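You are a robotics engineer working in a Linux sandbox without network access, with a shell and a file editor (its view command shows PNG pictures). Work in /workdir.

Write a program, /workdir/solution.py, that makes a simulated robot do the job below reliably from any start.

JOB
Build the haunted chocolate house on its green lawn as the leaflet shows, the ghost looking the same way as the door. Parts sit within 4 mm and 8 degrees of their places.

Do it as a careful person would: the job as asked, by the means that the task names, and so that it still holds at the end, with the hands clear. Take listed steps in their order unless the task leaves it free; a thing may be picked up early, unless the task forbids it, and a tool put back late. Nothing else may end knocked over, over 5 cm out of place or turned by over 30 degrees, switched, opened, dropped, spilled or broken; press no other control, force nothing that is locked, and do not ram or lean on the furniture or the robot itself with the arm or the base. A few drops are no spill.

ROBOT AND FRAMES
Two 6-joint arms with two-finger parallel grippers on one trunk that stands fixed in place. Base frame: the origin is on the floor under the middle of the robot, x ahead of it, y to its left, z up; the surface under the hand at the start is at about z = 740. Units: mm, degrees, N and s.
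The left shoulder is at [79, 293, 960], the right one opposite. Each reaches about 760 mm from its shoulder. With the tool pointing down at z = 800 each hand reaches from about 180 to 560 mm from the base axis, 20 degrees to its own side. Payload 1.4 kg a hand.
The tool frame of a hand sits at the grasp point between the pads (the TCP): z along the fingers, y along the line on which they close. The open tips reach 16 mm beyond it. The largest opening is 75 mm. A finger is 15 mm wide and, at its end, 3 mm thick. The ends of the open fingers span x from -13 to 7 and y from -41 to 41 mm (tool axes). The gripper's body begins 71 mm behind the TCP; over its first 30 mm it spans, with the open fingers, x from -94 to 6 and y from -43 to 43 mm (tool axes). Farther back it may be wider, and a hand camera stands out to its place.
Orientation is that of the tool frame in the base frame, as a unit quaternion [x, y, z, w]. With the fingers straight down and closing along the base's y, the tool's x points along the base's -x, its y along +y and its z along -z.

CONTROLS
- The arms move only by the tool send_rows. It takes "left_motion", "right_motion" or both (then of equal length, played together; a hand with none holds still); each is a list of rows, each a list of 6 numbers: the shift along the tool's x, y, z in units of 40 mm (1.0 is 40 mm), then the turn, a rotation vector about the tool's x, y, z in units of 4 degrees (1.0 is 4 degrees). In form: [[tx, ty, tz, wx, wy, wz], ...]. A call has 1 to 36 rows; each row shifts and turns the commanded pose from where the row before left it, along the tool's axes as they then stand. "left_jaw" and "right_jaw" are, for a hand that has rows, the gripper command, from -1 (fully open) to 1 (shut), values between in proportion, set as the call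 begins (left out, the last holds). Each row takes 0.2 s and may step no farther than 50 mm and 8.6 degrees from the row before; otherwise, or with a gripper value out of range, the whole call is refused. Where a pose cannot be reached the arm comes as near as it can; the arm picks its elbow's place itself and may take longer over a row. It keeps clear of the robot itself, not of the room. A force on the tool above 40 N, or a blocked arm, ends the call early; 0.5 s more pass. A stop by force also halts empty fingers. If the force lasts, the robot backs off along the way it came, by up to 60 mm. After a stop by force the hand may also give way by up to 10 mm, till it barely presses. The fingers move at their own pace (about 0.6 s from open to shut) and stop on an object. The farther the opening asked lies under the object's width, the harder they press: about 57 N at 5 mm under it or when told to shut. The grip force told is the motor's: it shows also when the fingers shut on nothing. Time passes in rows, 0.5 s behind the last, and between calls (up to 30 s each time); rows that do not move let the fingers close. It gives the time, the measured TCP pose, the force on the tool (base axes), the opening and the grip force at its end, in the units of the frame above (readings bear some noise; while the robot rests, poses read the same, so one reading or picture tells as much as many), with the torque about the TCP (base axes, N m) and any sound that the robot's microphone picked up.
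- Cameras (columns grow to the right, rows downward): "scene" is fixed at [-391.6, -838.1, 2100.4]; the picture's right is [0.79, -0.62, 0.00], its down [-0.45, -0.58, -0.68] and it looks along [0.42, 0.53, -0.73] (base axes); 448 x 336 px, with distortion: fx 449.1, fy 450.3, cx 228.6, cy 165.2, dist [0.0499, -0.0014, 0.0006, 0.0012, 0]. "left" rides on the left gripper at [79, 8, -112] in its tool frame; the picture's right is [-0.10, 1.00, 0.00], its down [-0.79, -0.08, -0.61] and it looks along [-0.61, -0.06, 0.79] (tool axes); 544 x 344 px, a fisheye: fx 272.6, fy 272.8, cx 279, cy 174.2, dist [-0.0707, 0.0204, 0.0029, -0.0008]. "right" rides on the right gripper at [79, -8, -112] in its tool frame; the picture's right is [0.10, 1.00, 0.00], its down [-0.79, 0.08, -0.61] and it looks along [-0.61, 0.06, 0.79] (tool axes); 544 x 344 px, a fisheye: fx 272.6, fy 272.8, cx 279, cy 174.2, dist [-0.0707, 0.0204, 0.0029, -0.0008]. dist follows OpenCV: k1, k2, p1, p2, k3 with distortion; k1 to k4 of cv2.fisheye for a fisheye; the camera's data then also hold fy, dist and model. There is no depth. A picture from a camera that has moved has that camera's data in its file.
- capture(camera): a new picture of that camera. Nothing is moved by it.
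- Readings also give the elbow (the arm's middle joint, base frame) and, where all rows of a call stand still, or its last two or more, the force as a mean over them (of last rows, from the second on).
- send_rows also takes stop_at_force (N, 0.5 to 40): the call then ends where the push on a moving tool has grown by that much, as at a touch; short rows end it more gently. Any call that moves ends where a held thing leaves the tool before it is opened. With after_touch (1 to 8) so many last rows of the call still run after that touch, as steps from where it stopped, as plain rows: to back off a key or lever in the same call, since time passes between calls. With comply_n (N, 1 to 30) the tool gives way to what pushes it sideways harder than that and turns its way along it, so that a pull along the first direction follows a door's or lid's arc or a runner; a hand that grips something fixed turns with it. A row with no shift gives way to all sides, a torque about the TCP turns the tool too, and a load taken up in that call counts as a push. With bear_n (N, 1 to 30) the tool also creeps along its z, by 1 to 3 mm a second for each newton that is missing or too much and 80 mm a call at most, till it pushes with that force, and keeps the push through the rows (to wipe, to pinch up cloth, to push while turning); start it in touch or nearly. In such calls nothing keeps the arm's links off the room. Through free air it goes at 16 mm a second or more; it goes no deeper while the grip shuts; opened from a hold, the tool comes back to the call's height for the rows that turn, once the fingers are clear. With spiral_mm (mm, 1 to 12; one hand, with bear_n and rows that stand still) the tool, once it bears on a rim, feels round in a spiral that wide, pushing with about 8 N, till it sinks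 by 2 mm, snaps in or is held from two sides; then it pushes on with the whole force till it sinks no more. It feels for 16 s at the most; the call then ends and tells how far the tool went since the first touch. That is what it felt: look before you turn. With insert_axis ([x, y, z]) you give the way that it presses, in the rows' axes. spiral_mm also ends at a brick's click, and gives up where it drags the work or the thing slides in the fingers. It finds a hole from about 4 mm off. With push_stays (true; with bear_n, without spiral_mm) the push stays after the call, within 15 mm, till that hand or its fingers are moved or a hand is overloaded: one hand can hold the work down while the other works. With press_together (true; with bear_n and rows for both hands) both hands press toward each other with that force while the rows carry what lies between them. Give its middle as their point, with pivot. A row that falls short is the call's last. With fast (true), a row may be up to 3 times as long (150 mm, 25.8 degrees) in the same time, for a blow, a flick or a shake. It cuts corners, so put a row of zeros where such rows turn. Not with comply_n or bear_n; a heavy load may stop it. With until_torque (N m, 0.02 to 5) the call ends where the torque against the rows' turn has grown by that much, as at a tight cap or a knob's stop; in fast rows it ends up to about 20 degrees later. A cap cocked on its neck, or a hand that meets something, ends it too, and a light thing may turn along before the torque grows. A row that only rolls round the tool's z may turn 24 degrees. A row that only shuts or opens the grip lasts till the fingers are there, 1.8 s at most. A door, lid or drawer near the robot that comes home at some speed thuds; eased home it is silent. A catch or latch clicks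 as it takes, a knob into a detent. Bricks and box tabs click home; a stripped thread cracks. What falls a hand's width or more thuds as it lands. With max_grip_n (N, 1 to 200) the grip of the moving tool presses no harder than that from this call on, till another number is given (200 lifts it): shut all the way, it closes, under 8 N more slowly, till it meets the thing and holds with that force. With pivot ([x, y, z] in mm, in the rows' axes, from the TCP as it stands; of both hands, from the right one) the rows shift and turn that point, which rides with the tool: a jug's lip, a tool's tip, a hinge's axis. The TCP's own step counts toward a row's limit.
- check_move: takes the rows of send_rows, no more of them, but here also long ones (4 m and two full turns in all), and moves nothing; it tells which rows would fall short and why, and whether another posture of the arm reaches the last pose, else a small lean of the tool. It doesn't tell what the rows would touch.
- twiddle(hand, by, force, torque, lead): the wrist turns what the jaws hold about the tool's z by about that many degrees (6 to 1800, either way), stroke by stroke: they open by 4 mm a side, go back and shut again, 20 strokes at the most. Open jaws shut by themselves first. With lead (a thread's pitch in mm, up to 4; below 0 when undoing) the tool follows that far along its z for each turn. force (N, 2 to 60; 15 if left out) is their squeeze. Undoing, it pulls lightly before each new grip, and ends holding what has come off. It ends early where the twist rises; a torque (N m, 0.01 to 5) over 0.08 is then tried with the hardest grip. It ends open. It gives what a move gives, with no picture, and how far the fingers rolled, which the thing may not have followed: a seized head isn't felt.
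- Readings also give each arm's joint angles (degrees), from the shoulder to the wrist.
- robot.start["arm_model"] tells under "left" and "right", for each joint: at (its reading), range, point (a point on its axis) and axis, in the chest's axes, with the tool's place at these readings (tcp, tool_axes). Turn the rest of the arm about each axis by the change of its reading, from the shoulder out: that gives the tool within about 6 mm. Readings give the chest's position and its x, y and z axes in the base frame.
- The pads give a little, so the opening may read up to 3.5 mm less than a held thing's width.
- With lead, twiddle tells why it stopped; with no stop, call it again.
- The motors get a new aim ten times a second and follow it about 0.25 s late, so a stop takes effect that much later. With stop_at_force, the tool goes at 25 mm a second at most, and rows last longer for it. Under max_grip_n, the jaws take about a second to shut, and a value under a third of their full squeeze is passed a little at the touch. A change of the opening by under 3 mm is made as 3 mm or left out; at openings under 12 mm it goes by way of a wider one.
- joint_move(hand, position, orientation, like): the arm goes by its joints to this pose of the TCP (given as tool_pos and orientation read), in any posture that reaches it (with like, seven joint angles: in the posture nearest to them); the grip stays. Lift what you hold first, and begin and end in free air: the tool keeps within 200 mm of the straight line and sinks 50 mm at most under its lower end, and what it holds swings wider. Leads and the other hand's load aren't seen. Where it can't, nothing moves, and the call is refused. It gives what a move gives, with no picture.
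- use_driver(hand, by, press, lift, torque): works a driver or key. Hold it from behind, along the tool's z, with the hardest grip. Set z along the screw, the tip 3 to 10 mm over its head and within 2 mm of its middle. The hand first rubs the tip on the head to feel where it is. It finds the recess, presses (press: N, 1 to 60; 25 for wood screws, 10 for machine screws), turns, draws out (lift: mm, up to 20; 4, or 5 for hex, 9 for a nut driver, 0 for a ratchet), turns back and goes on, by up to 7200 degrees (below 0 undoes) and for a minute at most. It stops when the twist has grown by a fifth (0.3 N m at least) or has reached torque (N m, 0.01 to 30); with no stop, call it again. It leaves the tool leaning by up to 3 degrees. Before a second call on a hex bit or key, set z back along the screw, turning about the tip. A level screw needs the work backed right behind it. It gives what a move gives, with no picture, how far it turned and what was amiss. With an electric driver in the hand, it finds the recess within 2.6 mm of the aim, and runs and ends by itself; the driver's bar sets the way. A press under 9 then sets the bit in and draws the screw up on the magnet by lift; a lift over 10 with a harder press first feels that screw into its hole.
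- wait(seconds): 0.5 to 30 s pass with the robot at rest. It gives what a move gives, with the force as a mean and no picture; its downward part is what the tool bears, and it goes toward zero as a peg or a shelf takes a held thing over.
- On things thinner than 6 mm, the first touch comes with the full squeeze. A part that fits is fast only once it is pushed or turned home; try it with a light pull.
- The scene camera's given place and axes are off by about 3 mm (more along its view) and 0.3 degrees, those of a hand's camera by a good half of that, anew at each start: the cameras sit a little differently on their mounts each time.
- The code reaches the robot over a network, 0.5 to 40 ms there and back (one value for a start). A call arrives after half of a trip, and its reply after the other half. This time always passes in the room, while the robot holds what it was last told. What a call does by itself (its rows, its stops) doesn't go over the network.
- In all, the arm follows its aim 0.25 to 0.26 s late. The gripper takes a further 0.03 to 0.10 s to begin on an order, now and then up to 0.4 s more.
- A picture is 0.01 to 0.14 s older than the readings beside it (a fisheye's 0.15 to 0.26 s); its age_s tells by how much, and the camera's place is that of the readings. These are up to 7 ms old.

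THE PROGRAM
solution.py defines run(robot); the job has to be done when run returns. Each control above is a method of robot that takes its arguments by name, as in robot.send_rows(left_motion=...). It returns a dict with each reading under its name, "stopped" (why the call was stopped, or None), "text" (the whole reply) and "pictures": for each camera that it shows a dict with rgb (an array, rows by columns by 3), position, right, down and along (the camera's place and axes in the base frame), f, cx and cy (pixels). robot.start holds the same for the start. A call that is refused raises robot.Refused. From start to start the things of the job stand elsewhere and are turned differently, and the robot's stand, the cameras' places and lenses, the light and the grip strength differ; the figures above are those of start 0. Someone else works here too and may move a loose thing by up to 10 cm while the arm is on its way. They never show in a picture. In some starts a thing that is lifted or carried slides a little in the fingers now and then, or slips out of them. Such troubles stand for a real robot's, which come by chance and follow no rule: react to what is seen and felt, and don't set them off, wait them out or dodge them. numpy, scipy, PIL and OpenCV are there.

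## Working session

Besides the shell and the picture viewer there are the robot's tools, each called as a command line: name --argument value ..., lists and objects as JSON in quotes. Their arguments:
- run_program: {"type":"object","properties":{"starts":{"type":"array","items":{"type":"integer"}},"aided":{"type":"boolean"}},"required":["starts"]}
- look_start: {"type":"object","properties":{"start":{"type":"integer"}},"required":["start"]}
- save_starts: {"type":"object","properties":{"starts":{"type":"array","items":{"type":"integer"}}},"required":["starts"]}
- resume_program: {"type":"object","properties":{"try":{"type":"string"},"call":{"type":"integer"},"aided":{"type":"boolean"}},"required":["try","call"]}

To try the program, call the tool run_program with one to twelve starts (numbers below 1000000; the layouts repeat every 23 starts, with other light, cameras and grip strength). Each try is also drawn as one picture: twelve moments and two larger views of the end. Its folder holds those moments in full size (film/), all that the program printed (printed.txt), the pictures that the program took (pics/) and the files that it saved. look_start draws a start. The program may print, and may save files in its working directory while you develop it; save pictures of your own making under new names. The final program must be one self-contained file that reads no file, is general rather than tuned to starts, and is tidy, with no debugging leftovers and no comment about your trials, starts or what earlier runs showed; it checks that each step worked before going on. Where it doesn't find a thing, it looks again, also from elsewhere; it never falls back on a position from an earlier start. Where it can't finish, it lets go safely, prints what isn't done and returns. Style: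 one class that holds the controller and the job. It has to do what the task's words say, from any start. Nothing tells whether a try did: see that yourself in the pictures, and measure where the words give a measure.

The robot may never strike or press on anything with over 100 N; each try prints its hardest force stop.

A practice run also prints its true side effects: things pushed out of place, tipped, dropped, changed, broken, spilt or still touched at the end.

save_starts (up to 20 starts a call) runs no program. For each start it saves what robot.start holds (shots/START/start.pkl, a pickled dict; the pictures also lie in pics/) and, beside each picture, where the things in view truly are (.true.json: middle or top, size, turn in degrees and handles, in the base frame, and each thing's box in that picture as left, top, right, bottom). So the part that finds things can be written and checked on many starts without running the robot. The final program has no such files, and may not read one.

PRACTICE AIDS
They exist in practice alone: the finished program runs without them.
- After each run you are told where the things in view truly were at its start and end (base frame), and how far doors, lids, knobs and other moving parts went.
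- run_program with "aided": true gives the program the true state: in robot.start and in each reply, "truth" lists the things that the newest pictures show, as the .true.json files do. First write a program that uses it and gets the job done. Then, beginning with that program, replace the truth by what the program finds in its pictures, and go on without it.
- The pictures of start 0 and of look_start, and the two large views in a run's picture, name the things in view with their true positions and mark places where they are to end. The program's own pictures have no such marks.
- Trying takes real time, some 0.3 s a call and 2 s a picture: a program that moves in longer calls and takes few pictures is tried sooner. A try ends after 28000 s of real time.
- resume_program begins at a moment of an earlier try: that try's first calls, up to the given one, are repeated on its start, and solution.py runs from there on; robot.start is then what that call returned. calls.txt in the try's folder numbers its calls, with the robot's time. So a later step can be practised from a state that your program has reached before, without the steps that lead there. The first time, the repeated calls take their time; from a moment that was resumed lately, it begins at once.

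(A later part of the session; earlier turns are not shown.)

View /tmp/m.png

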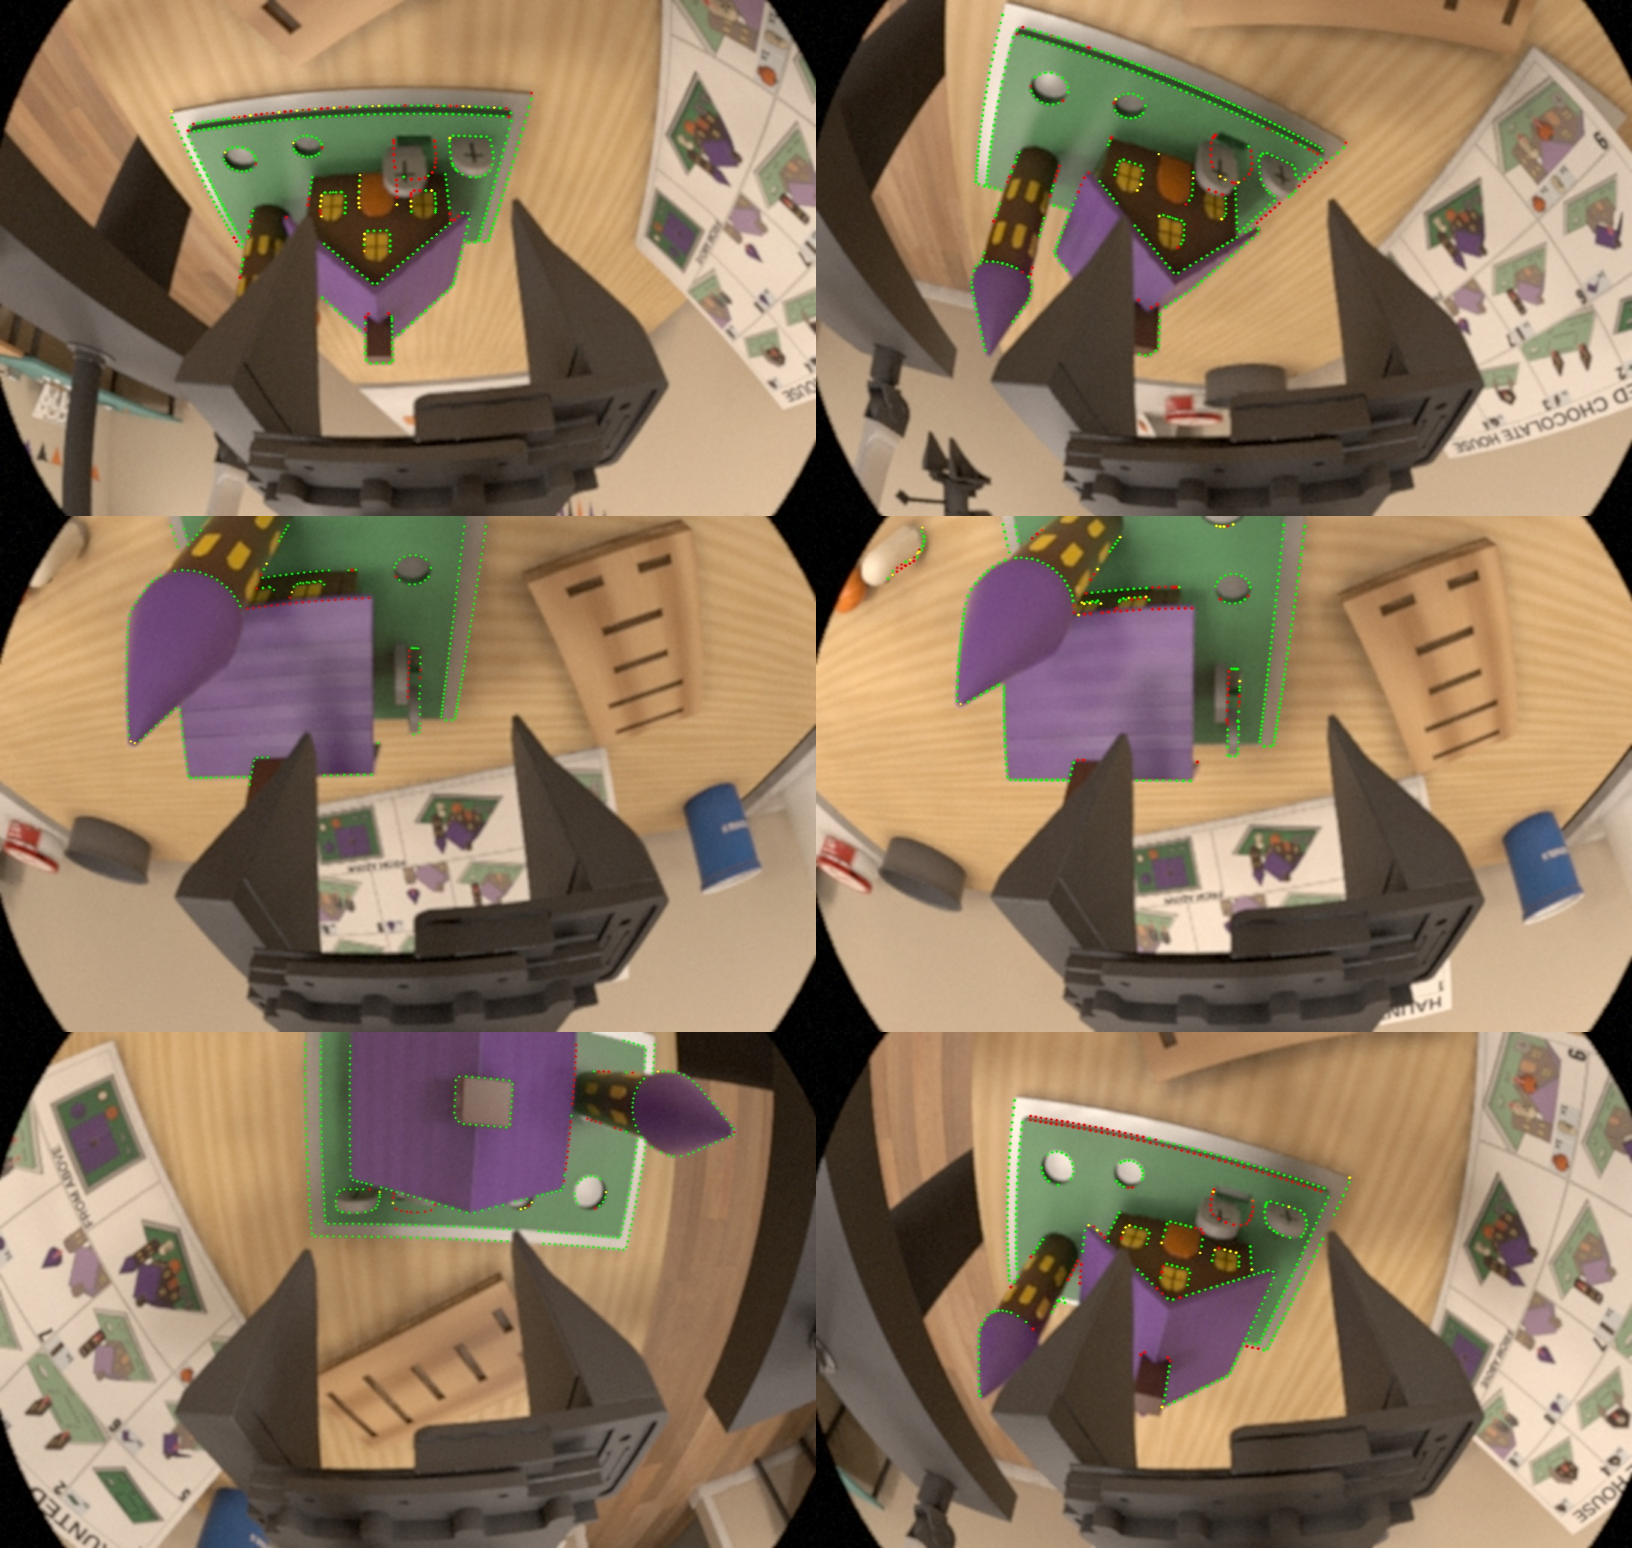

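```bash
cd /workdir; cat > a.py <<'E'
from ed import F
F('p2').sub("""    def find_edge(self, views):
""","""    def seek_at_seat(self, part, views):
        \"\"\"Finds a part that stands in its hole or beside it. Returns whether these views show it so.\"\"\"
        blank, seat = self.remember(), self.seats(part)[0]
        best, beside = (0.55, blank), itertools.product((-13, 0, 13), (-13, 0, 13), [FOOT[part.kind][1]])
        for offset in (0, 0, 0), *beside:
            doubt = spread(5, 5, 0.5, 1, 1, 5) if any(offset) else spread(0.5, 0.5, 1, 2, 2, 0.5)
            self.reset(part, part.base, seat @ shift(*offset), doubt)
            ranked = self.facing(part, views)
            if len(ranked) >= 2 and self.confirm(part, ranked) > 0.4:
                best = max(best, (self.confirm(part, ranked), self.remember()), key=lambda entry: entry[0])
            self.restore(blank)
        self.restore(best[1])
        self.take_readings(self.reply)
        return best[1] is not blank

    def find_edge(self, views):
""")
E
python3 a.py; cat > a.py <<'E'
from lk import *
import time
Dev.say=lambda *a:None
def views(run,ns):
    vs=[]
    for n in ns:
        b,arm=load(run,n);b.resting=True;vs.append(Builder.look(b,arm))
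    for v in vs: v.arm=b.arms[v.arm.hand]
    return b,vs
for run,ns,k in (('038_start87',(558,561,564),7),('038_start87',(680,683,686),7),('038_start87',(546,549,552),7),('038_start87',(558,561,564),8),('038_start87',(558,561,564),9),('038_start87',(558,561,564),10),('038_start87',(558,561,564),3),('038_start87',(558,561,564),5)):
    b,vs=views(run,ns);part=b.parts[k];t=time.time();sc=[]
    oc=b.confirm
    def cf(p,r):
        v=oc(p,r);sc.append('%.2f'%v);return v
    b.confirm=cf
    r=b.seek_at_seat(part,vs);print(ns,part.kind,r,np.round(as_step(between(b.seats(part)[0],part.pose)),1) if r else '',' '.join(sc),'%.1fs'%(time.time()-t))
E
export OMP_NUM_THREADS=1 OPENBLAS_NUM_THREADS=1; python3 a.py
```

```text
(558, 561, 564) tombstone True [ 7.1 10.7 10.2  0.8  0.1 -0.5] 0.38 0.12 0.30 0.40 0.27 0.41 0.67 0.61 0.68 0.55 0.68 0.39 0.70 0.69 0.6s
(680, 683, 686) tombstone True [ 7.3 10.9 10.2  0.6 -0.4  0.1] 0.40 0.22 0.28 0.35 0.29 0.67 0.66 0.60 0.68 0.23 0.62 0.68 0.68 0.68 0.6s
(546, 549, 552) tombstone True [ 7.1  7.9 10.3  0.2  0.2  2.1] 0.12 0.21 0.53 0.80 0.78 0.80 0.77 0.82 0.79 0.80 0.78 0.80 0.77 0.80 0.80 0.80 0.80 0.80 0.7s
(558, 561, 564) tombstone True [ 0.  -0.1  0.5 -0.8  0.3  0.1] 0.79 0.79 0.70 0.69 0.62 0.62 0.62 0.62 0.71 0.74 0.64 0.71 0.66 0.67 0.69 0.72 0.72 0.70 0.60 0.73 0.9s
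(558, 561, 564) pumpkin False  0.00 0.03 0.00 0.03 0.03 0.00 0.02 0.03 0.00 0.00 0.6s
(558, 561, 564) ghost False  0.00 0.01 0.03 0.08 0.02 0.04 0.03 0.02 0.00 0.03 0.5s
(558, 561, 564) door gable False  0.26 0.23 0.22 0.30 0.18 0.24 0.31 0.20 0.19 0.7s
(558, 561, 564) tower True [-0.4  0.1  0.3  0.8 -0.1 -0.2] 0.80 0.82 0.66 0.72 0.68 0.71 0.47 0.72 0.62 0.71 0.68 0.71 0.65 0.71 0.68 0.72 0.65 0.70 0.67 0.70 1.6s
```

```bash
cd /workdir; cat > a.py <<'E'
from ed import F
F('p2').sub("""        self.restore(best[1])
        self.take_readings(self.reply)
        return best[1] is not blank
""","""        self.settle_on(part, best[1])
        return best[1] is not blank
""")
F('p4').sub("""        elif self.upright(part) and self.known(part.base) and length((self.goals(part)[0] - part.pose)[:3, 3]) < 5:
            self.hand_over(part, part.base)
""","")
F('p4').sub("""        part.parent = part.pose = None
        score, pose""","""        if part.kind in FOOT and self.known(part.base) and self.seek_at_seat(part, views):
            return True
        part.parent = part.pose = None
        score, pose""")
F('p4').sub("""        Returns whether the part was found there.
""","""        Returns whether the part was found there, or at its seat.
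""")
F('p4').sub("A part that no picture shows where it should is looked for on the table.","A part that the pictures don't show where they should is looked for.")
E
python3 a.py; grep -n "until" src/dev.py; ./res.sh 037_start87 ck467_advance "b.parts[7].missed=True;b.until=570"
```

```text
141:        if len(s.parts) - len(s.parts_left()) >= getattr(s, 'until', 99): raise SystemError('enough')
runs/037_start87/ck467_advance.pkl
```

resume_program --try "037_start87" --call 467 --aided true

```text
start 87: the program ran to its end; ended at 976 s after 288 calls; force stops 0; side effects: none; picture: runs/039_start87/film.png
truly, at the start (base frame, mm): chocolate lawn middle [418.0, 149.0, 748.0], turned 173.0 degrees; moon gable middle [569.0, 435.0, 807.0], turned -63.0 degrees; door gable middle [526.0, 413.0, 807.0], turned -63.0 degrees; purple roof middle [557.0, -290.0, 786.0], turned 166.0 degrees; side wall middle [483.0, 391.0, 780.0], turned -63.0 degrees; side wall middle [441.0, 369.0, 780.0], turned -63.0 degrees; round tower middle [406.0, -285.0, 799.0], turned -116.0 degrees; purple spire middle [570.0, -135.0, 772.0], turned 142.0 degrees; tombstone middle [385.0, 372.0, 770.0], turned -63.0 degrees; tombstone middle [411.0, 323.0, 770.0], turned -63.0 degrees; chocolate ghost middle [294.0, -27.0, 769.0], turned 69.0 degrees; chocolate pumpkin middle [296.0, -102.0, 763.0], turned 30.0 degrees; slotted block middle [483.0, 391.0, 749.0], turned -63.0 degrees
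truly, at the end (base frame, mm): chocolate lawn middle [418.0, 149.0, 748.0], turned 173.0 degrees; moon gable middle [435.0, 83.0, 805.0], turned -7.0 degrees; door gable middle [445.0, 164.0, 805.0], turned 173.0 degrees; purple roof middle [440.0, 125.0, 852.0], turned 173.0 degrees; side wall middle [390.0, 130.0, 778.0], turned -97.0 degrees; round tower middle [335.0, 126.0, 805.0], turned -64.0 degrees; purple spire middle [335.0, 127.0, 887.0], turned -179.0 degrees; tombstone middle [478.0, 202.0, 768.0], turned -6.0 degrees; tombstone middle [521.0, 197.0, 768.0], turned -7.0 degrees; chocolate ghost middle [336.0, 207.0, 775.0], turned 174.0 degrees; chocolate pumpkin middle [397.0, 207.0, 769.0], turned 82.0 degrees; slotted block middle [483.0, 391.0, 749.0], turned -63.0 degrees
real 716 s, cpu 43 s, sim 976 s, left 0
```

```bash
cd /workdir; cp -r src old/src_c20; ./build.sh; python3 -c "
import ast,builtins,sys
src=open('solution.py').read();t=ast.parse(src)
print(len(src.splitlines()),'lines; max',max(map(len,src.splitlines())))
print([n.name for n in t.body if isinstance(n,ast.ClassDef)])
import solution
"; head -30 solution.py; grep -n "print(\|open(\|truth\|time\." solution.py
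```

```text
2454 lines; max 120
['Builder']
"""Builds the haunted chocolate house on its lawn.

The hand cameras match outlines of the parts' models to their pictures. One Kalman filter
keeps the places of all things together with the errors of both arms, so that a held part
and its hole are known relative to each other. Units: mm, degrees, N.
"""
import functools
import itertools
from types import SimpleNamespace as Record

import cv2
import numpy as np
from scipy import ndimage
from scipy.interpolate import BPoly
from scipy.spatial import ConvexHull
from scipy.spatial.transform import Rotation

# ---------------------------------------------------------------- poses

X, Y, Z = range(3)
TABLE, OPEN = 740.0, 75.0
DOWN = np.diag([-1.0, 1.0, -1.0, 1.0])


def turn(axis, degrees):
    angle = np.radians(degrees)
    pose = np.tile(np.eye(4), np.shape(angle) + (1, 1))
    i, j = (axis + 1) % 3, (axis + 2) % 3
    pose[..., i, i] = pose[..., j, j] = np.cos(angle)
    pose[..., j, i] = np.sin(angle)
2425:            print('Trouble:', trouble)
2450:            print('Not done:', ', '.join(part.kind for part in self.parts_left()))
```

run_program --starts '[97,98,99,100,101,102,103,104,105,106,107,108]'

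```text
start 97: the program ran to its end; ended at 911 s after 649 calls; force stops 0; side effects: none; picture: runs/040_start97/film.png
truly, at the start (base frame, mm): chocolate lawn middle [551.0, 160.0, 748.0], turned 1.0 degrees; moon gable middle [668.0, 366.0, 807.0], turned -123.0 degrees; door gable middle [628.0, 392.0, 807.0], turned -123.0 degrees; purple roof middle [581.0, -30.0, 786.0], turned -5.0 degrees; side wall middle [587.0, 418.0, 780.0], turned -123.0 degrees; side wall middle [547.0, 444.0, 780.0], turned -123.0 degrees; round tower middle [361.0, -51.0, 799.0], turned -122.0 degrees; purple spire middle [358.0, -157.0, 772.0], turned -109.0 degrees; tombstone middle [522.0, 494.0, 770.0], turned -123.0 degrees; tombstone middle [492.0, 447.0, 770.0], turned -123.0 degrees; chocolate ghost middle [511.0, -162.0, 769.0], turned 69.0 degrees; chocolate pumpkin middle [409.0, 333.0, 763.0], turned -140.0 degrees; slotted block middle [587.0, 418.0, 749.0], turned -123.0 degrees
truly, at the end (base frame, mm): chocolate lawn middle [432.0, 159.0, 748.0], turned 2.0 degrees; moon gable middle [406.0, 221.0, 805.0], turned -178.0 degrees; door gable middle [408.0, 138.0, 805.0], turned 2.0 degrees; purple roof middle [407.0, 178.0, 852.0], turned 2.0 degrees; side wall middle [356.0, 178.0, 778.0], turned 92.0 degrees; round tower middle [511.0, 194.0, 805.0], turned -91.0 degrees; purple spire middle [511.0, 194.0, 887.0], turned -63.0 degrees; tombstone middle [381.0, 97.0, 768.0], turned 2.0 degrees; tombstone middle [338.0, 96.0, 768.0], turned -178.0 degrees; chocolate ghost middle [522.0, 114.0, 775.0], turned 4.0 degrees

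start 98: the program ran to its end; ended at 811 s after 569 calls; force stops 0; side effects: none; picture: runs/040_start98/film.png
truly, at the start (base frame, mm): chocolate lawn middle [504.0, 167.0, 748.0], turned -112.0 degrees; moon gable middle [544.0, 418.0, 807.0], turned -116.0 degrees; door gable middle [501.0, 439.0, 807.0], turned -116.0 degrees; purple roof middle [612.0, -106.0, 786.0], turned -10.0 degrees; side wall middle [458.0, 460.0, 780.0], turned -116.0 degrees; side wall middle [415.0, 481.0, 780.0], turned -116.0 degrees; round tower middle [383.0, -208.0, 799.0], turned -131.0 degrees; purple spire middle [297.0, -2.0, 772.0], turned -16.0 degrees; tombstone middle [384.0, 527.0, 770.0], turned -116.0 degrees; tombstone middle [359.0, 476.0, 770.0], turned -116.0 degrees; chocolate ghost middle [412.0, -41.0, 769.0], turned -87.0 degrees; chocolate pumpkin middle [299.0, -108.0, 763.0], turned 160.0 degrees; slotted block middle [458.0, 460.0, 749.0], turned -116.0 degrees
truly, at the end (base frame, mm): chocolate lawn middle [428.0, 135.0, 748.0], turned 171.0 degrees; moon gable middle [444.0, 69.0, 805.0], turned 171.0 degrees; door gable middle [456.0, 149.0, 805.0], turned 171.0 degrees; purple roof middle [450.0, 110.0, 852.0], turned -9.0 degrees; side wall middle [399.0, 116.0, 778.0], turned 81.0 degrees; round tower middle [345.0, 116.0, 805.0], turned -109.0 degrees; purple spire middle [346.0, 117.0, 887.0], turned 141.0 degrees; tombstone middle [491.0, 186.0, 768.0], turned 171.0 degrees; tombstone middle [533.0, 178.0, 768.0], turned -9.0 degrees; chocolate ghost middle [349.0, 195.0, 775.0], turned 172.0 degrees; chocolate pumpkin middle [410.0, 194.0, 769.0], turned -149.0 degrees; slotted block middle [458.0, 460.0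, 749.0], turned -116.0 degrees

start 99: the program ran to its end; ended at 932 s after 641 calls; force stops 0; side effects: none; picture: runs/040_start99/film.png
truly, at the start (base frame, mm): chocolate lawn middle [524.0, 207.0, 748.0], turned 176.0 degrees; moon gable middle [569.0, 411.0, 807.0], turned -95.0 degrees; door gable middle [521.0, 415.0, 807.0], turned -95.0 degrees; purple roof middle [619.0, -49.0, 786.0], turned -109.0 degrees; side wall middle [473.0, 420.0, 780.0], turned -95.0 degrees; side wall middle [425.0, 424.0, 780.0], turned -95.0 degrees; round tower middle [480.0, -112.0, 799.0], turned -126.0 degrees; purple spire middle [566.0, -317.0, 772.0], turned -154.0 degrees; tombstone middle [380.0, 457.0, 770.0], turned -95.0 degrees; tombstone middle [375.0, 401.0, 770.0], turned -95.0 degrees; chocolate ghost middle [432.0, 12.0, 769.0], turned -113.0 degrees; chocolate pumpkin middle [423.0, -295.0, 763.0], turned 93.0 degrees; slotted block middle [473.0, 420.0, 749.0], turned -95.0 degrees
truly, at the end (base frame, mm): chocolate lawn middle [448.0, 173.0, 748.0], turned 178.0 degrees; moon gable middle [471.0, 109.0, 805.0], turned 178.0 degrees; door gable middle [474.0, 190.0, 805.0], turned 178.0 degrees; purple roof middle [473.0, 150.0, 852.0], turned 178.0 degrees; side wall middle [422.0, 152.0, 778.0], turned 88.0 degrees; round tower middle [368.0, 144.0, 805.0], turned -98.0 degrees; purple spire middle [369.0, 144.0, 887.0], turned -96.0 degrees; tombstone middle [504.0, 230.0, 768.0], turned -2.0 degrees; tombstone middle [546.0, 229.0, 768.0], turned 178.0 degrees; chocolate ghost middle [363.0, 224.0, 775.0], turned 177.0 degrees; chocolate pumpkin middle [422.0, 229.0, 769.0], turned 16.0 degrees; slotted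 block middle [473.0, 420.0, 749.0], turned -95.0 degrees
Trouble: a pose is out of reach
Trouble: a pose is out of reach
Trouble: a pose is out of reach

start 100: the program ran to its end; ended at 882 s after 621 calls; force stops 0; side effects: none; picture: runs/040_start100/film.png
truly, at the start (base frame, mm): chocolate lawn middle [497.0, 182.0, 748.0], turned -26.0 degrees; moon gable middle [572.0, 495.0, 807.0], turned -74.0 degrees; door gable middle [526.0, 482.0, 807.0], turned -74.0 degrees; purple roof middle [489.0, -72.0, 786.0], turned 81.0 degrees; side wall middle [479.0, 469.0, 780.0], turned -74.0 degrees; side wall middle [433.0, 456.0, 780.0], turned -74.0 degrees; round tower middle [624.0, -36.0, 799.0], turned -171.0 degrees; purple spire middle [351.0, -70.0, 772.0], turned 177.0 degrees; tombstone middle [379.0, 470.0, 770.0], turned -74.0 degrees; tombstone middle [394.0, 416.0, 770.0], turned -74.0 degrees; chocolate ghost middle [346.0, -230.0, 769.0], turned 119.0 degrees; chocolate pumpkin middle [506.0, -198.0, 763.0], turned 51.0 degrees; slotted block middle [479.0, 469.0, 749.0], turned -74.0 degrees
truly, at the end (base frame, mm): chocolate lawn middle [497.0, 182.0, 748.0], turned -26.0 degrees; moon gable middle [503.0, 249.0, 805.0], turned -26.0 degrees; door gable middle [467.0, 176.0, 805.0], turned -26.0 degrees; purple roof middle [485.0, 212.0, 852.0], turned 154.0 degrees; side wall middle [438.0, 235.0, 778.0], turned -116.0 degrees; round tower middle [584.0, 176.0, 805.0], turned -108.0 degrees; purple spire middle [585.0, 176.0, 887.0], turned -149.0 degrees; tombstone middle [423.0, 151.0, 768.0], turned 154.0 degrees; tombstone middle [385.0, 171.0, 768.0], turned 154.0 degrees; chocolate ghost middle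 [556.0, 100.0, 775.0], turned -27.0 degrees; chocolate pumpkin middle [498.0, 120.0, 769.0], turned 85.0 degrees; slotted block middle [461.0, 470.0, 749.0], turned -76.0 degrees
Trouble: a pose is out of reach

start 101: the program ran to its end; ended at 728 s after 514 calls; force stops 0; side effects: none; picture: runs/040_start101/film.png
truly, at the start (base frame, mm): chocolate lawn middle [418.0, 98.0, 748.0], turned -93.0 degrees; moon gable middle [536.0, 359.0, 807.0], turned -83.0 degrees; door gable middle [488.0, 354.0, 807.0], turned -83.0 degrees; purple roof middle [472.0, -254.0, 786.0], turned 14.0 degrees; side wall middle [440.0, 348.0, 780.0], turned -83.0 degrees; side wall middle [392.0, 343.0, 780.0], turned -83.0 degrees; round tower middle [342.0, -177.0, 799.0], turned -23.0 degrees; purple spire middle [453.0, -91.0, 772.0], turned 166.0 degrees; tombstone middle [342.0, 365.0, 770.0], turned -83.0 degrees; tombstone middle [348.0, 309.0, 770.0], turned -83.0 degrees; chocolate ghost middle [267.0, -49.0, 769.0], turned 135.0 degrees; chocolate pumpkin middle [535.0, -89.0, 763.0], turned 116.0 degrees; slotted block middle [440.0, 348.0, 749.0], turned -83.0 degrees
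truly, at the end (base frame, mm): chocolate lawn middle [419.0, 98.0, 748.0], turned -93.0 degrees; moon gable middle [483.0, 119.0, 805.0], turned 87.0 degrees; door gable middle [401.0, 123.0, 805.0], turned -93.0 degrees; purple roof middle [444.0, 121.0, 852.0], turned 87.0 degrees; side wall middle [439.0, 71.0, 778.0], turned 177.0 degrees; round tower middle [446.0, 17.0, 805.0], turned -10.0 degrees; purple spire middle [447.0, 17.0, 887.0], turned 179.0 degrees; tombstone middle [362.0, 154.0, 768.0], turned -93.0 degrees; tombstone middle [365.0, 196.0, 768.0], turned -93.0 degrees; chocolate ghost middle [366.0, 12.0, 775.0], turned -93.0 degrees; chocolate pumpkin middle [362.0, 73.0, 769.0], turned -7.0 degrees; slotted block middle [441.0, 348.0, 749.0], turned -83.0 degrees

start 102: the program ran to its end; ended at 1959 s after 1270 calls; force stops 0; side effects: none; picture: runs/040_start102/film.png
truly, at the start (base frame, mm): chocolate lawn middle [404.0, 48.0, 748.0], turned -163.0 degrees; moon gable middle [432.0, 382.0, 807.0], turned -64.0 degrees; door gable middle [389.0, 361.0, 807.0], turned -64.0 degrees; purple roof middle [525.0, -323.0, 786.0], turned 49.0 degrees; side wall middle [346.0, 340.0, 780.0], turned -64.0 degrees; side wall middle [303.0, 319.0, 780.0], turned -64.0 degrees; round tower middle [302.0, -203.0, 799.0], turned 64.0 degrees; purple spire middle [252.0, -362.0, 772.0], turned -151.0 degrees; tombstone middle [247.0, 323.0, 770.0], turned -64.0 degrees; tombstone middle [272.0, 273.0, 770.0], turned -64.0 degrees; chocolate ghost middle [398.0, -160.0, 769.0], turned 141.0 degrees; chocolate pumpkin middle [342.0, -373.0, 763.0], turned 132.0 degrees; slotted block middle [346.0, 340.0, 749.0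], turned -64.0 degrees
truly, at the end (base frame, mm): chocolate lawn middle [371.0, 12.0, 748.0], turned 160.0 degrees; moon gable middle [373.0, -55.0, 805.0], turned -20.0 degrees; door gable middle [402.0, 21.0, 805.0], turned 160.0 degrees; purple roof middle [387.0, -17.0, 852.0], turned 159.0 degrees; side wall middle [339.0, 1.0, 778.0], turned -110.0 degrees; round tower middle [286.0, 10.0, 805.0], turned 75.0 degrees; purple spire middle [286.0, 9.0, 887.0], turned 54.0 degrees; tombstone middle [448.0, 70.0, 760.0], turned -7.0 degrees; tombstone middle [483.0, 34.0, 768.0], turned -20.0 degrees; chocolate ghost middle [305.0, 87.0, 775.0], turned 156.0 degrees; chocolate pumpkin middle [365.0, 74.0, 769.0], turned 171.0 degrees; slotted block middle [346.0, 340.0, 749.0], turned -64.0 degrees
Trouble: the roof slipped out

start 103: the program ran to its end; ended at 887 s after 636 calls; force stops 0; side effects: none; picture: runs/040_start103/film.png
truly, at the start (base frame, mm): chocolate lawn middle [541.0, 132.0, 748.0], turned 103.0 degrees; moon gable middle [659.0, 383.0, 807.0], turned -105.0 degrees; door gable middle [612.0, 396.0, 807.0], turned -105.0 degrees; purple roof middle [607.0, -231.0, 786.0], turned -100.0 degrees; side wall middle [566.0, 409.0, 780.0], turned -105.0 degrees; side wall middle [520.0, 422.0, 780.0], turned -105.0 degrees; round tower middle [500.0, -408.0, 799.0], turned 11.0 degrees; purple spire middle [472.0, -150.0, 772.0], turned 139.0 degrees; tombstone middle [481.0, 461.0, 770.0], turned -105.0 degrees; tombstone middle [466.0, 407.0, 770.0], turned -105.0 degrees; chocolate ghost middle [407.0, -258.0, 769.0], turned -157.0 degrees; chocolate pumpkin middle [398.0, -74.0, 763.0], turned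 -116.0 degrees; slotted block middle [566.0, 409.0, 749.0], turned -105.0 degrees
truly, at the end (base frame, mm): chocolate lawn middle [459.0, 129.0, 748.0], turned -97.0 degrees; door gable middle [443.0, 156.0, 805.0], turned -96.0 degrees; purple roof middle [482.0, 151.0, 852.0], turned -96.0 degrees; side wall middle [478.0, 100.0, 778.0], turned 174.0 degrees; round tower middle [481.0, 46.0, 805.0], turned 65.0 degrees; purple spire middle [482.0, 47.0, 887.0], turned -168.0 degrees; tombstone middle [406.0, 189.0, 768.0], turned -97.0 degrees; tombstone middle [410.0, 231.0, 768.0], turned -96.0 degrees; chocolate ghost middle [401.0, 47.0, 775.0], turned -97.0 degrees; chocolate pumpkin middle [400.0, 108.0, 769.0], turned 102.0 degrees

start 104: the program ran to its end; ended at 764 s after 508 calls; force stops 0; side effects: none; picture: runs/040_start104/film.png
truly, at the start (base frame, mm): chocolate lawn middle [432.0, 210.0, 748.0], turned 96.0 degrees; moon gable middle [543.0, 484.0, 807.0], turned -107.0 degrees; door gable middle [497.0, 498.0, 807.0], turned -107.0 degrees; purple roof middle [561.0, -23.0, 786.0], turned 178.0 degrees; side wall middle [451.0, 513.0, 780.0], turned -107.0 degrees; side wall middle [406.0, 527.0, 780.0], turned -107.0 degrees; round tower middle [548.0, -180.0, 799.0], turned 138.0 degrees; purple spire middle [383.0, -167.0, 772.0], turned 11.0 degrees; tombstone middle [368.0, 568.0, 770.0], turned -107.0 degrees; tombstone middle [351.0, 514.0, 770.0], turned -107.0 degrees; chocolate ghost middle [351.0, 6.0, 769.0], turned 77.0 degrees; chocolate pumpkin middle [408.0, -80.0, 763.0], turned 128.0 degrees; slotted block middle [451.0, 513.0, 749.0], turned -107.0 degrees
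truly, at the end (base frame, mm): chocolate lawn middle [355.0, 169.0, 748.0], turned 172.0 degrees; moon gable middle [372.0, 103.0, 805.0], turned 172.0 degrees; door gable middle [383.0, 184.0, 805.0], turned 172.0 degrees; purple roof middle [377.0, 143.0, 852.0], turned 172.0 degrees; side wall middle [326.0, 150.0, 778.0], turned 82.0 degrees; round tower middle [272.0, 148.0, 805.0], turned -170.0 degrees; purple spire middle [271.0, 148.0, 887.0], turned 3.0 degrees; tombstone middle [416.0, 220.0, 768.0], turned -8.0 degrees; tombstone middle [458.0, 215.0, 768.0], turned -7.0 degrees; chocolate ghost middle [274.0, 228.0, 775.0], turned 172.0 degrees; chocolate pumpkin middle [335.0, 227.0, 769.0], turned 0.0 degrees; slotted block middle [452.0, 512.0, 749.0], turned -107.0 degrees

start 105: the program ran to its end; ended at 849 s after 625 calls; force stops 0; side effects: none; picture: runs/040_start105/film.png
truly, at the start (base frame, mm): chocolate lawn middle [563.0, 252.0, 748.0], turned -177.0 degrees; moon gable middle [639.0, 455.0, 807.0], turned -104.0 degrees; door gable middle [593.0, 466.0, 807.0], turned -104.0 degrees; purple roof middle [621.0, -31.0, 786.0], turned 103.0 degrees; side wall middle [546.0, 477.0, 780.0], turned -104.0 degrees; side wall middle [499.0, 488.0, 780.0], turned -104.0 degrees; round tower middle [555.0, -276.0, 799.0], turned 146.0 degrees; purple spire middle [410.0, -57.0, 772.0], turned -160.0 degrees; tombstone middle [459.0, 527.0, 770.0], turned -104.0 degrees; tombstone middle [446.0, 472.0, 770.0], turned -104.0 degrees; chocolate ghost middle [458.0, -184.0, 769.0], turned -177.0 degrees; chocolate pumpkin middle [391.0, 46.0, 763.0], turned -87.0 degrees; slotted block middle [546.0, 477.0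, 749.0], turned -104.0 degrees
truly, at the end (base frame, mm): chocolate lawn middle [482.0, 238.0, 748.0], turned -177.0 degrees; moon gable middle [510.0, 176.0, 805.0], turned -177.0 degrees; door gable middle [506.0, 258.0, 805.0], turned -177.0 degrees; purple roof middle [508.0, 218.0, 852.0], turned 3.0 degrees; side wall middle [457.0, 214.0, 778.0], turned 93.0 degrees; round tower middle [404.0, 201.0, 805.0], turned -152.0 degrees; purple spire middle [404.0, 201.0, 887.0], turned 38.0 degrees; tombstone middle [533.0, 301.0, 768.0], turned -176.0 degrees; tombstone middle [575.0, 303.0, 768.0], turned 3.0 degrees; chocolate ghost middle [392.0, 281.0, 775.0], turned -176.0 degrees; chocolate pumpkin middle [450.0, 292.0, 769.0], turned -39.0 degrees
Trouble: the lawn is not where it was

start 106: the program ran to its end; ended at 972 s after 717 calls; force stops 0; side effects: none; picture: runs/040_start106/film.png
truly, at the start (base frame, mm): chocolate lawn middle [497.0, 115.0, 748.0], turned 99.0 degrees; moon gable middle [583.0, 395.0, 807.0], turned -87.0 degrees; door gable middle [535.0, 393.0, 807.0], turned -87.0 degrees; purple roof middle [518.0, -165.0, 786.0], turned -89.0 degrees; side wall middle [487.0, 390.0, 780.0], turned -87.0 degrees; side wall middle [439.0, 387.0, 780.0], turned -87.0 degrees; round tower middle [513.0, -376.0, 799.0], turned 130.0 degrees; purple spire middle [373.0, -95.0, 772.0], turned 169.0 degrees; tombstone middle [390.0, 412.0, 770.0], turned -87.0 degrees; tombstone middle [393.0, 356.0, 770.0], turned -87.0 degrees; chocolate ghost middle [339.0, -2.0, 769.0], turned 170.0 degrees; chocolate pumpkin middle [400.0, -180.0, 763.0], turned -100.0 degrees; slotted block middle [487.0, 390.0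, 749.0], turned -87.0 degrees; leaflet middle [760.0, 114.0, 873.0], turned -83.0 degrees
truly, at the end (base frame, mm): chocolate lawn middle [457.0, 149.0, 748.0], turned 176.0 degrees; moon gable middle [477.0, 84.0, 805.0], turned 176.0 degrees; door gable middle [483.0, 166.0, 805.0], turned 175.0 degrees; purple roof middle [480.0, 126.0, 852.0], turned -4.0 degrees; side wall middle [429.0, 130.0, 778.0], turned -94.0 degrees; round tower middle [375.0, 124.0, 805.0], turned -160.0 degrees; purple spire middle [376.0, 123.0, 887.0], turned 179.0 degrees; tombstone middle [516.0, 205.0, 768.0], turned -4.0 degrees; tombstone middle [557.0, 202.0, 768.0], turned -4.0 degrees; chocolate ghost middle [373.0, 204.0, 775.0], turned 173.0 degrees; chocolate pumpkin middle [432.0, 207.0, 769.0], turned -71.0 degrees; slotted block middle [488.0, 394.0, 749.0], turned -85.0 degrees
Trouble: the pumpkin slipped out

start 107: the program ran to its end; ended at 719 s after 492 calls; force stops 0; side effects: none; picture: runs/040_start107/film.png
truly, at the start (base frame, mm): chocolate lawn middle [428.0, 184.0, 748.0], turned 176.0 degrees; moon gable middle [493.0, 417.0, 807.0], turned -98.0 degrees; door gable middle [445.0, 424.0, 807.0], turned -98.0 degrees; purple roof middle [499.0, -105.0, 786.0], turned -172.0 degrees; side wall middle [398.0, 431.0, 780.0], turned -98.0 degrees; side wall middle [350.0, 438.0, 780.0], turned -98.0 degrees; round tower middle [329.0, 20.0, 799.0], turned 155.0 degrees; purple spire middle [653.0, -178.0, 772.0], turned -122.0 degrees; tombstone middle [307.0, 473.0, 770.0], turned -98.0 degrees; tombstone middle [299.0, 418.0, 770.0], turned -98.0 degrees; chocolate ghost middle [377.0, -102.0, 769.0], turned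 -114.0 degrees; chocolate pumpkin middle [266.0, -78.0, 763.0], turned 44.0 degrees; slotted block middle [398.0, 431.0, 749.0], turned -98.0 degrees
truly, at the end (base frame, mm): chocolate lawn middle [428.0, 184.0, 748.0], turned 176.0 degrees; moon gable middle [450.0, 120.0, 805.0], turned 176.0 degrees; door gable middle [455.0, 201.0, 805.0], turned 176.0 degrees; purple roof middle [452.0, 162.0, 852.0], turned 176.0 degrees; side wall middle [400.0, 164.0, 778.0], turned 86.0 degrees; round tower middle [346.0, 157.0, 805.0], turned -178.0 degrees; purple spire middle [346.0, 158.0, 887.0], turned -50.0 degrees; tombstone middle [485.0, 240.0, 768.0], turned -4.0 degrees; tombstone middle [528.0, 238.0, 768.0], turned -4.0 degrees; chocolate ghost middle [343.0, 237.0, 775.0], turned 177.0 degrees; chocolate pumpkin middle [404.0, 242.0, 769.0], turned -125.0 degrees; slotted block middle [398.0, 431.0, 749.0], turned -98.0 degrees

start 108: the program ran to its end; ended at 1068 s after 783 calls; force stops 0; side effects: none; picture: runs/040_start108/film.png
truly, at the start (base frame, mm): chocolate lawn middle [485.0, 50.0, 748.0], turned -175.0 degrees; moon gable middle [639.0, 299.0, 807.0], turned -120.0 degrees; door gable middle [597.0, 323.0, 807.0], turned -120.0 degrees; purple roof middle [620.0, -168.0, 786.0], turned 81.0 degrees; side wall middle [556.0, 347.0, 780.0], turned -120.0 degrees; side wall middle [514.0, 370.0, 780.0], turned -120.0 degrees; round tower middle [440.0, -162.0, 799.0], turned -172.0 degrees; purple spire middle [415.0, -317.0, 772.0], turned 14.0 degrees; tombstone middle [487.0, 419.0, 770.0], turned -120.0 degrees; tombstone middle [459.0, 370.0, 770.0], turned -120.0 degrees; chocolate ghost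 middle [681.0, 23.0, 769.0], turned -167.0 degrees; chocolate pumpkin middle [525.0, -291.0, 763.0], turned 90.0 degrees; slotted block middle [556.0, 347.0, 749.0], turned -120.0 degrees
truly, at the end (base frame, mm): chocolate lawn middle [442.0, 94.0, 748.0], turned -113.0 degrees; door gable middle [434.0, 124.0, 805.0], turned -113.0 degrees; purple roof middle [472.0, 108.0, 852.0], turned 68.0 degrees; side wall middle [452.0, 61.0, 778.0], turned 157.0 degrees; round tower middle [440.0, 8.0, 805.0], turned -165.0 degrees; purple spire middle [441.0, 8.0, 887.0], turned 94.0 degrees; tombstone middle [407.0, 166.0, 768.0], turned -113.0 degrees; tombstone middle [423.0, 205.0, 768.0], turned -112.0 degrees; chocolate ghost middle [364.0, 31.0, 775.0], turned -115.0 degrees; chocolate pumpkin middle [379.0, 90.0, 769.0], turned 171.0 degrees
Trouble: the lawn slipped out
Trouble: the arm was stopped
```

```bash
cd /workdir; ls runs/040_start102 | head -20; cat > chk.py <<'E'
# chk.py: lines "start: lawn x y yaw | kind x y z yaw | ..."
import sys,numpy as np
S={'m':[(-25,63,805)],'d':[(-25,-19,805)],'r':[(-25,22,852)],'w':[(-76,22,778),(26,22,778)],'t':[(80,32,805)],'s':[(80,32,887)],'b':[(-54,-60,768),(-96,-60,768)],'g':[(88,-48,775)],'p':[(28,-56,769)]}
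for line in sys.stdin:
    if not line.strip(): continue
    head,*parts=line.split('|');n,x,y,a=head.split();x,y,a=float(x),float(y),float(a);out=[]
    c,s=np.cos(np.radians(a)),np.sin(np.radians(a))
    for p in parts:
        k,*v=p.split();v=list(map(float,v));dx,dy=v[0]-x,v[1]-y;q=np.array([c*dx+s*dy,-s*dx+c*dy,v[2]])
        e=min(np.linalg.norm(q-t) for t in S[k]);t=''
        if len(v)>3: m=360 if k in 'gd' else 180;t='/%d°'%((v[3]-a-90*(k=='w')+m/2)%m-m/2)
        out.append('%s %.1f%s'%(k,e,t))
    print(n,' '.join(out))
E
python3 chk.py <<'E'
97 432 159 2|m 406 221 805 -178|d 408 138 805 2|r 407 178 852 2|w 356 178 778 92|t 511 194 805|s 511 194 887|b 381 97 768 2|b 338 96 768 -178|g 522 114 775 4
98 428 135 171|m 444 69 805 171|d 456 149 805 171|r 450 110 852 -9|w 399 116 778 81|t 345 116 805|s 346 117 887|b 491 186 768 171|b 533 178 768 -9|g 349 195 775 172|p 410 194 769
99 448 173 178|m 471 109 805 178|d 474 190 805 178|r 473 150 852 178|w 422 152 778 88|t 368 144 805|s 369 144 887|b 504 230 768 -2|b 546 229 768 178|g 363 224 775 177|p 422 229 769
100 497 182 -26|m 503 249 805 -26|d 467 176 805 -26|r 485 212 852 154|w 438 235 778 -116|t 584 176 805|s 585 176 887|b 423 151 768 154|b 385 171 768 154|g 556 100 775 -27|p 498 120 769
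101 419 98 -93|m 483 119 805 87|d 401 123 805 -93|r 444 121 852 87|w 439 71 778 177|t 446 17 805|s 447 17 887|b 362 154 768 -93|b 365 196 768 -93|g 366 12 775 -93|p 362 73 769
102 371 12 160|m 373 -55 805 -20|d 402 21 805 160|r 387 -17 852 159|w 339 1 778 -110|t 286 10 805|s 286 9 887|b 448 70 760 -7|b 483 34 768 -20|g 305 87 775 156|p 365 74 769
103 459 129 -97|d 443 156 805 -96|r 482 151 852 -96|w 478 100 778 174|t 481 46 805|s 482 47 887|b 406 189 768 -97|b 410 231 768 -96|g 401 47 775 -97|p 400 108 769
104 355 169 172|m 372 103 805 172|d 383 184 805 172|r 377 143 852 172|w 326 150 778 82|t 272 148 805|s 271 148 887|b 416 220 768 -8|b 458 215 768 -7|g 274 228 775 172|p 335 227 769
105 482 238 -177|m 510 176 805 -177|d 506 258 805 -177|r 508 218 852 3|w 457 214 778 93|t 404 201 805|s 404 201 887|b 533 301 768 -176|b 575 303 768 3|g 392 281 775 -176|p 450 292 769
106 457 149 176|m 477 84 805 176|d 483 166 805 175|r 480 126 852 -4|w 429 130 778 -94|t 375 124 805|s 376 123 887|b 516 205 768 -4|b 557 202 768 -4|g 373 204 775 173|p 432 207 769
107 428 184 176|m 450 120 805 176|d 455 201 805 176|r 452 162 852 176|w 400 164 778 86|t 346 157 805|s 346 158 887|b 485 240 768 -4|b 528 238 768 -4|g 343 237 775 177|p 404 242 769
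108 442 94 -113|d 434 124 805 -113|r 472 108 852 68|w 452 61 778 157|t 440 8 805|s 441 8 887|b 407 166 768 -113|b 423 205 768 -112|g 364 31 775 -115|p 379 90 769
E
cp solution.py old/solution_040.py
```

```text
calls.txt
film
film.png
pics
printed.txt
solution.py
97 m 1.2/0° d 1.2/0° r 2.2/0° w 0.8/0° t 0.3 s 0.3 b 0.9/0° b 0.3/0° g 0.4/2°
98 m 1.2/0° d 0.9/0° r 1.0/0° w 1.3/0° t 1.0 s 2.3 b 0.3/0° b 1.5/0° g 1.2/1° p 1.1
99 m 0.3/0° d 1.2/0° r 0.8/0° w 0.8/0° t 1.1 s 2.1 b 1.1/0° b 0.6/0° g 1.3/-1° p 0.9
100 m 1.0/0° d 0.8/0° r 1.1/0° w 0.3/0° t 1.1 s 2.1 b 1.1/0° b 1.0/0° g 1.0/-1° p 0.7
101 m 0.7/0° d 1.0/0° r 1.9/0° w 0.6/0° t 1.0 s 0.6 b 1.1/0° b 1.3/0° g 0.8/0° p 0.4
102 m 0.8/0° d 1.1/0° r 0.2/-1° w 0.8/0° t 1.3 s 1.2 b 22.4/13° b 2.0/0° g 0.3/-4° p 1.2
103 d 0.2/1° r 1.9/1° w 0.6/1° t 0.3 s 1.6 b 0.9/0° b 1.3/1° g 0.6/0° p 0.0
104 m 1.0/0° d 0.7/0° r 0.8/0° w 0.9/0° t 0.8 s 0.6 b 1.2/0° b 0.4/1° g 0.9/0° p 1.4
105 m 0.5/0° d 0.3/0° r 0.7/0° w 0.7/0° t 0.9 s 0.9 b 0.3/1° b 0.3/0° g 0.5/1° p 1.2
106 m 0.7/0° d 0.3/-1° r 0.8/0° w 1.3/0° t 1.3 s 1.1 b 1.0/0° b 0.2/0° g 1.1/-3° p 1.0
107 m 1.6/0° d 0.8/0° r 1.8/0° w 0.5/0° t 0.7 s 0.3 b 1.1/0° b 0.8/0° g 1.2/1° p 0.2
108 d 0.5/0° r 0.4/1° w 0.5/0° t 0.2 s 0.8 b 1.4/0° b 1.5/1° g 0.9/-2° p 0.5
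```

View /workdir/runs/040_start102/film.png

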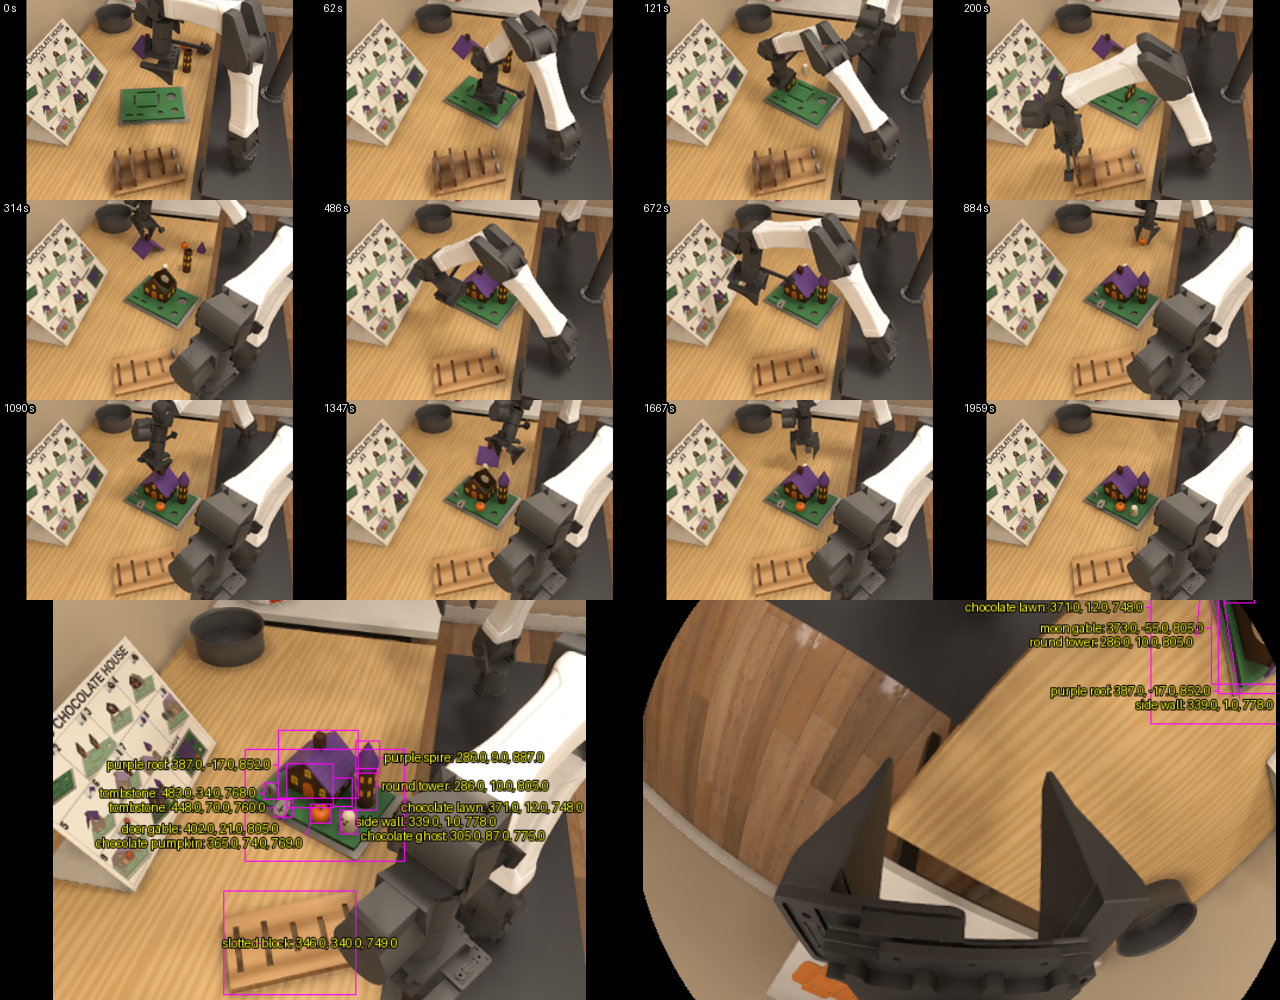

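```bash
cd /workdir; cat runs/040_start102/printed.txt | head; sed -n 1,3p runs/040_start102/calls.txt | cut -c1-200; grep -n "jaw" runs/040_start102/calls.txt | cut -c1-130 | awk 'NR>30' | head -70; ls runs/040_start102/pics | grep png | sed -n '150,153p'
```

```text
Trouble: the roof slipped out
1 3.7 s send_rows
2 5.9 s send_rows
3 6.9 s wait
141_right.png
142_left.png
148_right.png
153_left.png
```

```bash
cd /workdir; awk '$2>470 && $2<720' runs/040_start102/calls.txt | grep capture | awk '{printf "%s@%s ",$1,$2}' ; echo; ls runs/040_start102/pics | grep png | sort -n | tail -3;  grep -c capture runs/040_start102/calls.txt;  ls runs/040_start102/pics | grep -c png
```

```text
330@472.8 333@475.2 336@478.2 342@491.1 343@491.4 346@495.0 347@495.4 350@497.8 351@498.1 354@502.6 355@503.0 358@507.7 359@508.0 362@511.9 363@512.2 366@516.2 367@516.5 370@520.5 371@520.8 375@525.1 376@525.4 379@529.2 380@529.5 383@531.8 384@532.1 387@536.6 388@536.9 392@540.4 393@540.7 396@542.9 397@543.2 400@545.7 401@546.0 404@550.3 405@550.6 408@555.0 409@555.3 414@560.2 418@571.4 421@576.3 424@580.3 427@584.4 430@587.3 433@592.4 436@598.8 439@605.0 442@612.9 445@616.3 449@626.2 452@631.7 455@637.6 458@643.5 461@650.9 464@653.8 467@660.6 471@672.8 474@678.5 477@684.6 480@690.1 484@699.8 487@705.3 490@711.2 493@717.2 
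1328_left.png
1331_left.png
1335_left.png
439
442
```

```bash
cd /workdir; cat > mp.py <<'E'
# mp.py RUN cols width call... [crop x0 y0 x1 y1 via env CROP]: montage of a clean run's pictures by call number
import sys,glob,os,cv2,numpy as np
run,c,w=sys.argv[1],int(sys.argv[2]),int(sys.argv[3])
caps=[int(l.split()[0]) for l in open(f'runs/{run}/calls.txt') if 'capture' in l]
files=sorted(glob.glob(f'runs/{run}/pics/*.png'),key=lambda f:int(os.path.basename(f).split('_')[0]))[-len(caps):]
ims=[]
for n in map(int,sys.argv[4:]):
    n=caps[n] if n<0 else n
    f=files[caps.index(n)];im=cv2.imread(f)
    if os.environ.get('CROP'):
        x0,y0,x1,y1=map(int,os.environ['CROP'].split());im=im[y0:y1,x0:x1]
    im=cv2.resize(im,(w,w*im.shape[0]//im.shape[1]),interpolation=cv2.INTER_CUBIC);cv2.putText(im,f'{n} {f.split("_")[-1][0]}',(5,20),0,.7,(0,0,255),2);ims.append(im)
ims+=[ims[0]*0]*(-len(ims)%c)
cv2.imwrite('/tmp/m.png',np.vstack([np.hstack(ims[k:k+c]) for k in range(0,len(ims),c)]))
E
CROP="150 60 410 260" python3 mp.py 040_start102 5 320 343 347 351 355 359 363 367 371 376 380 384 388 393 397 401 405 409 408 414 418
```

```text
(no output)
```

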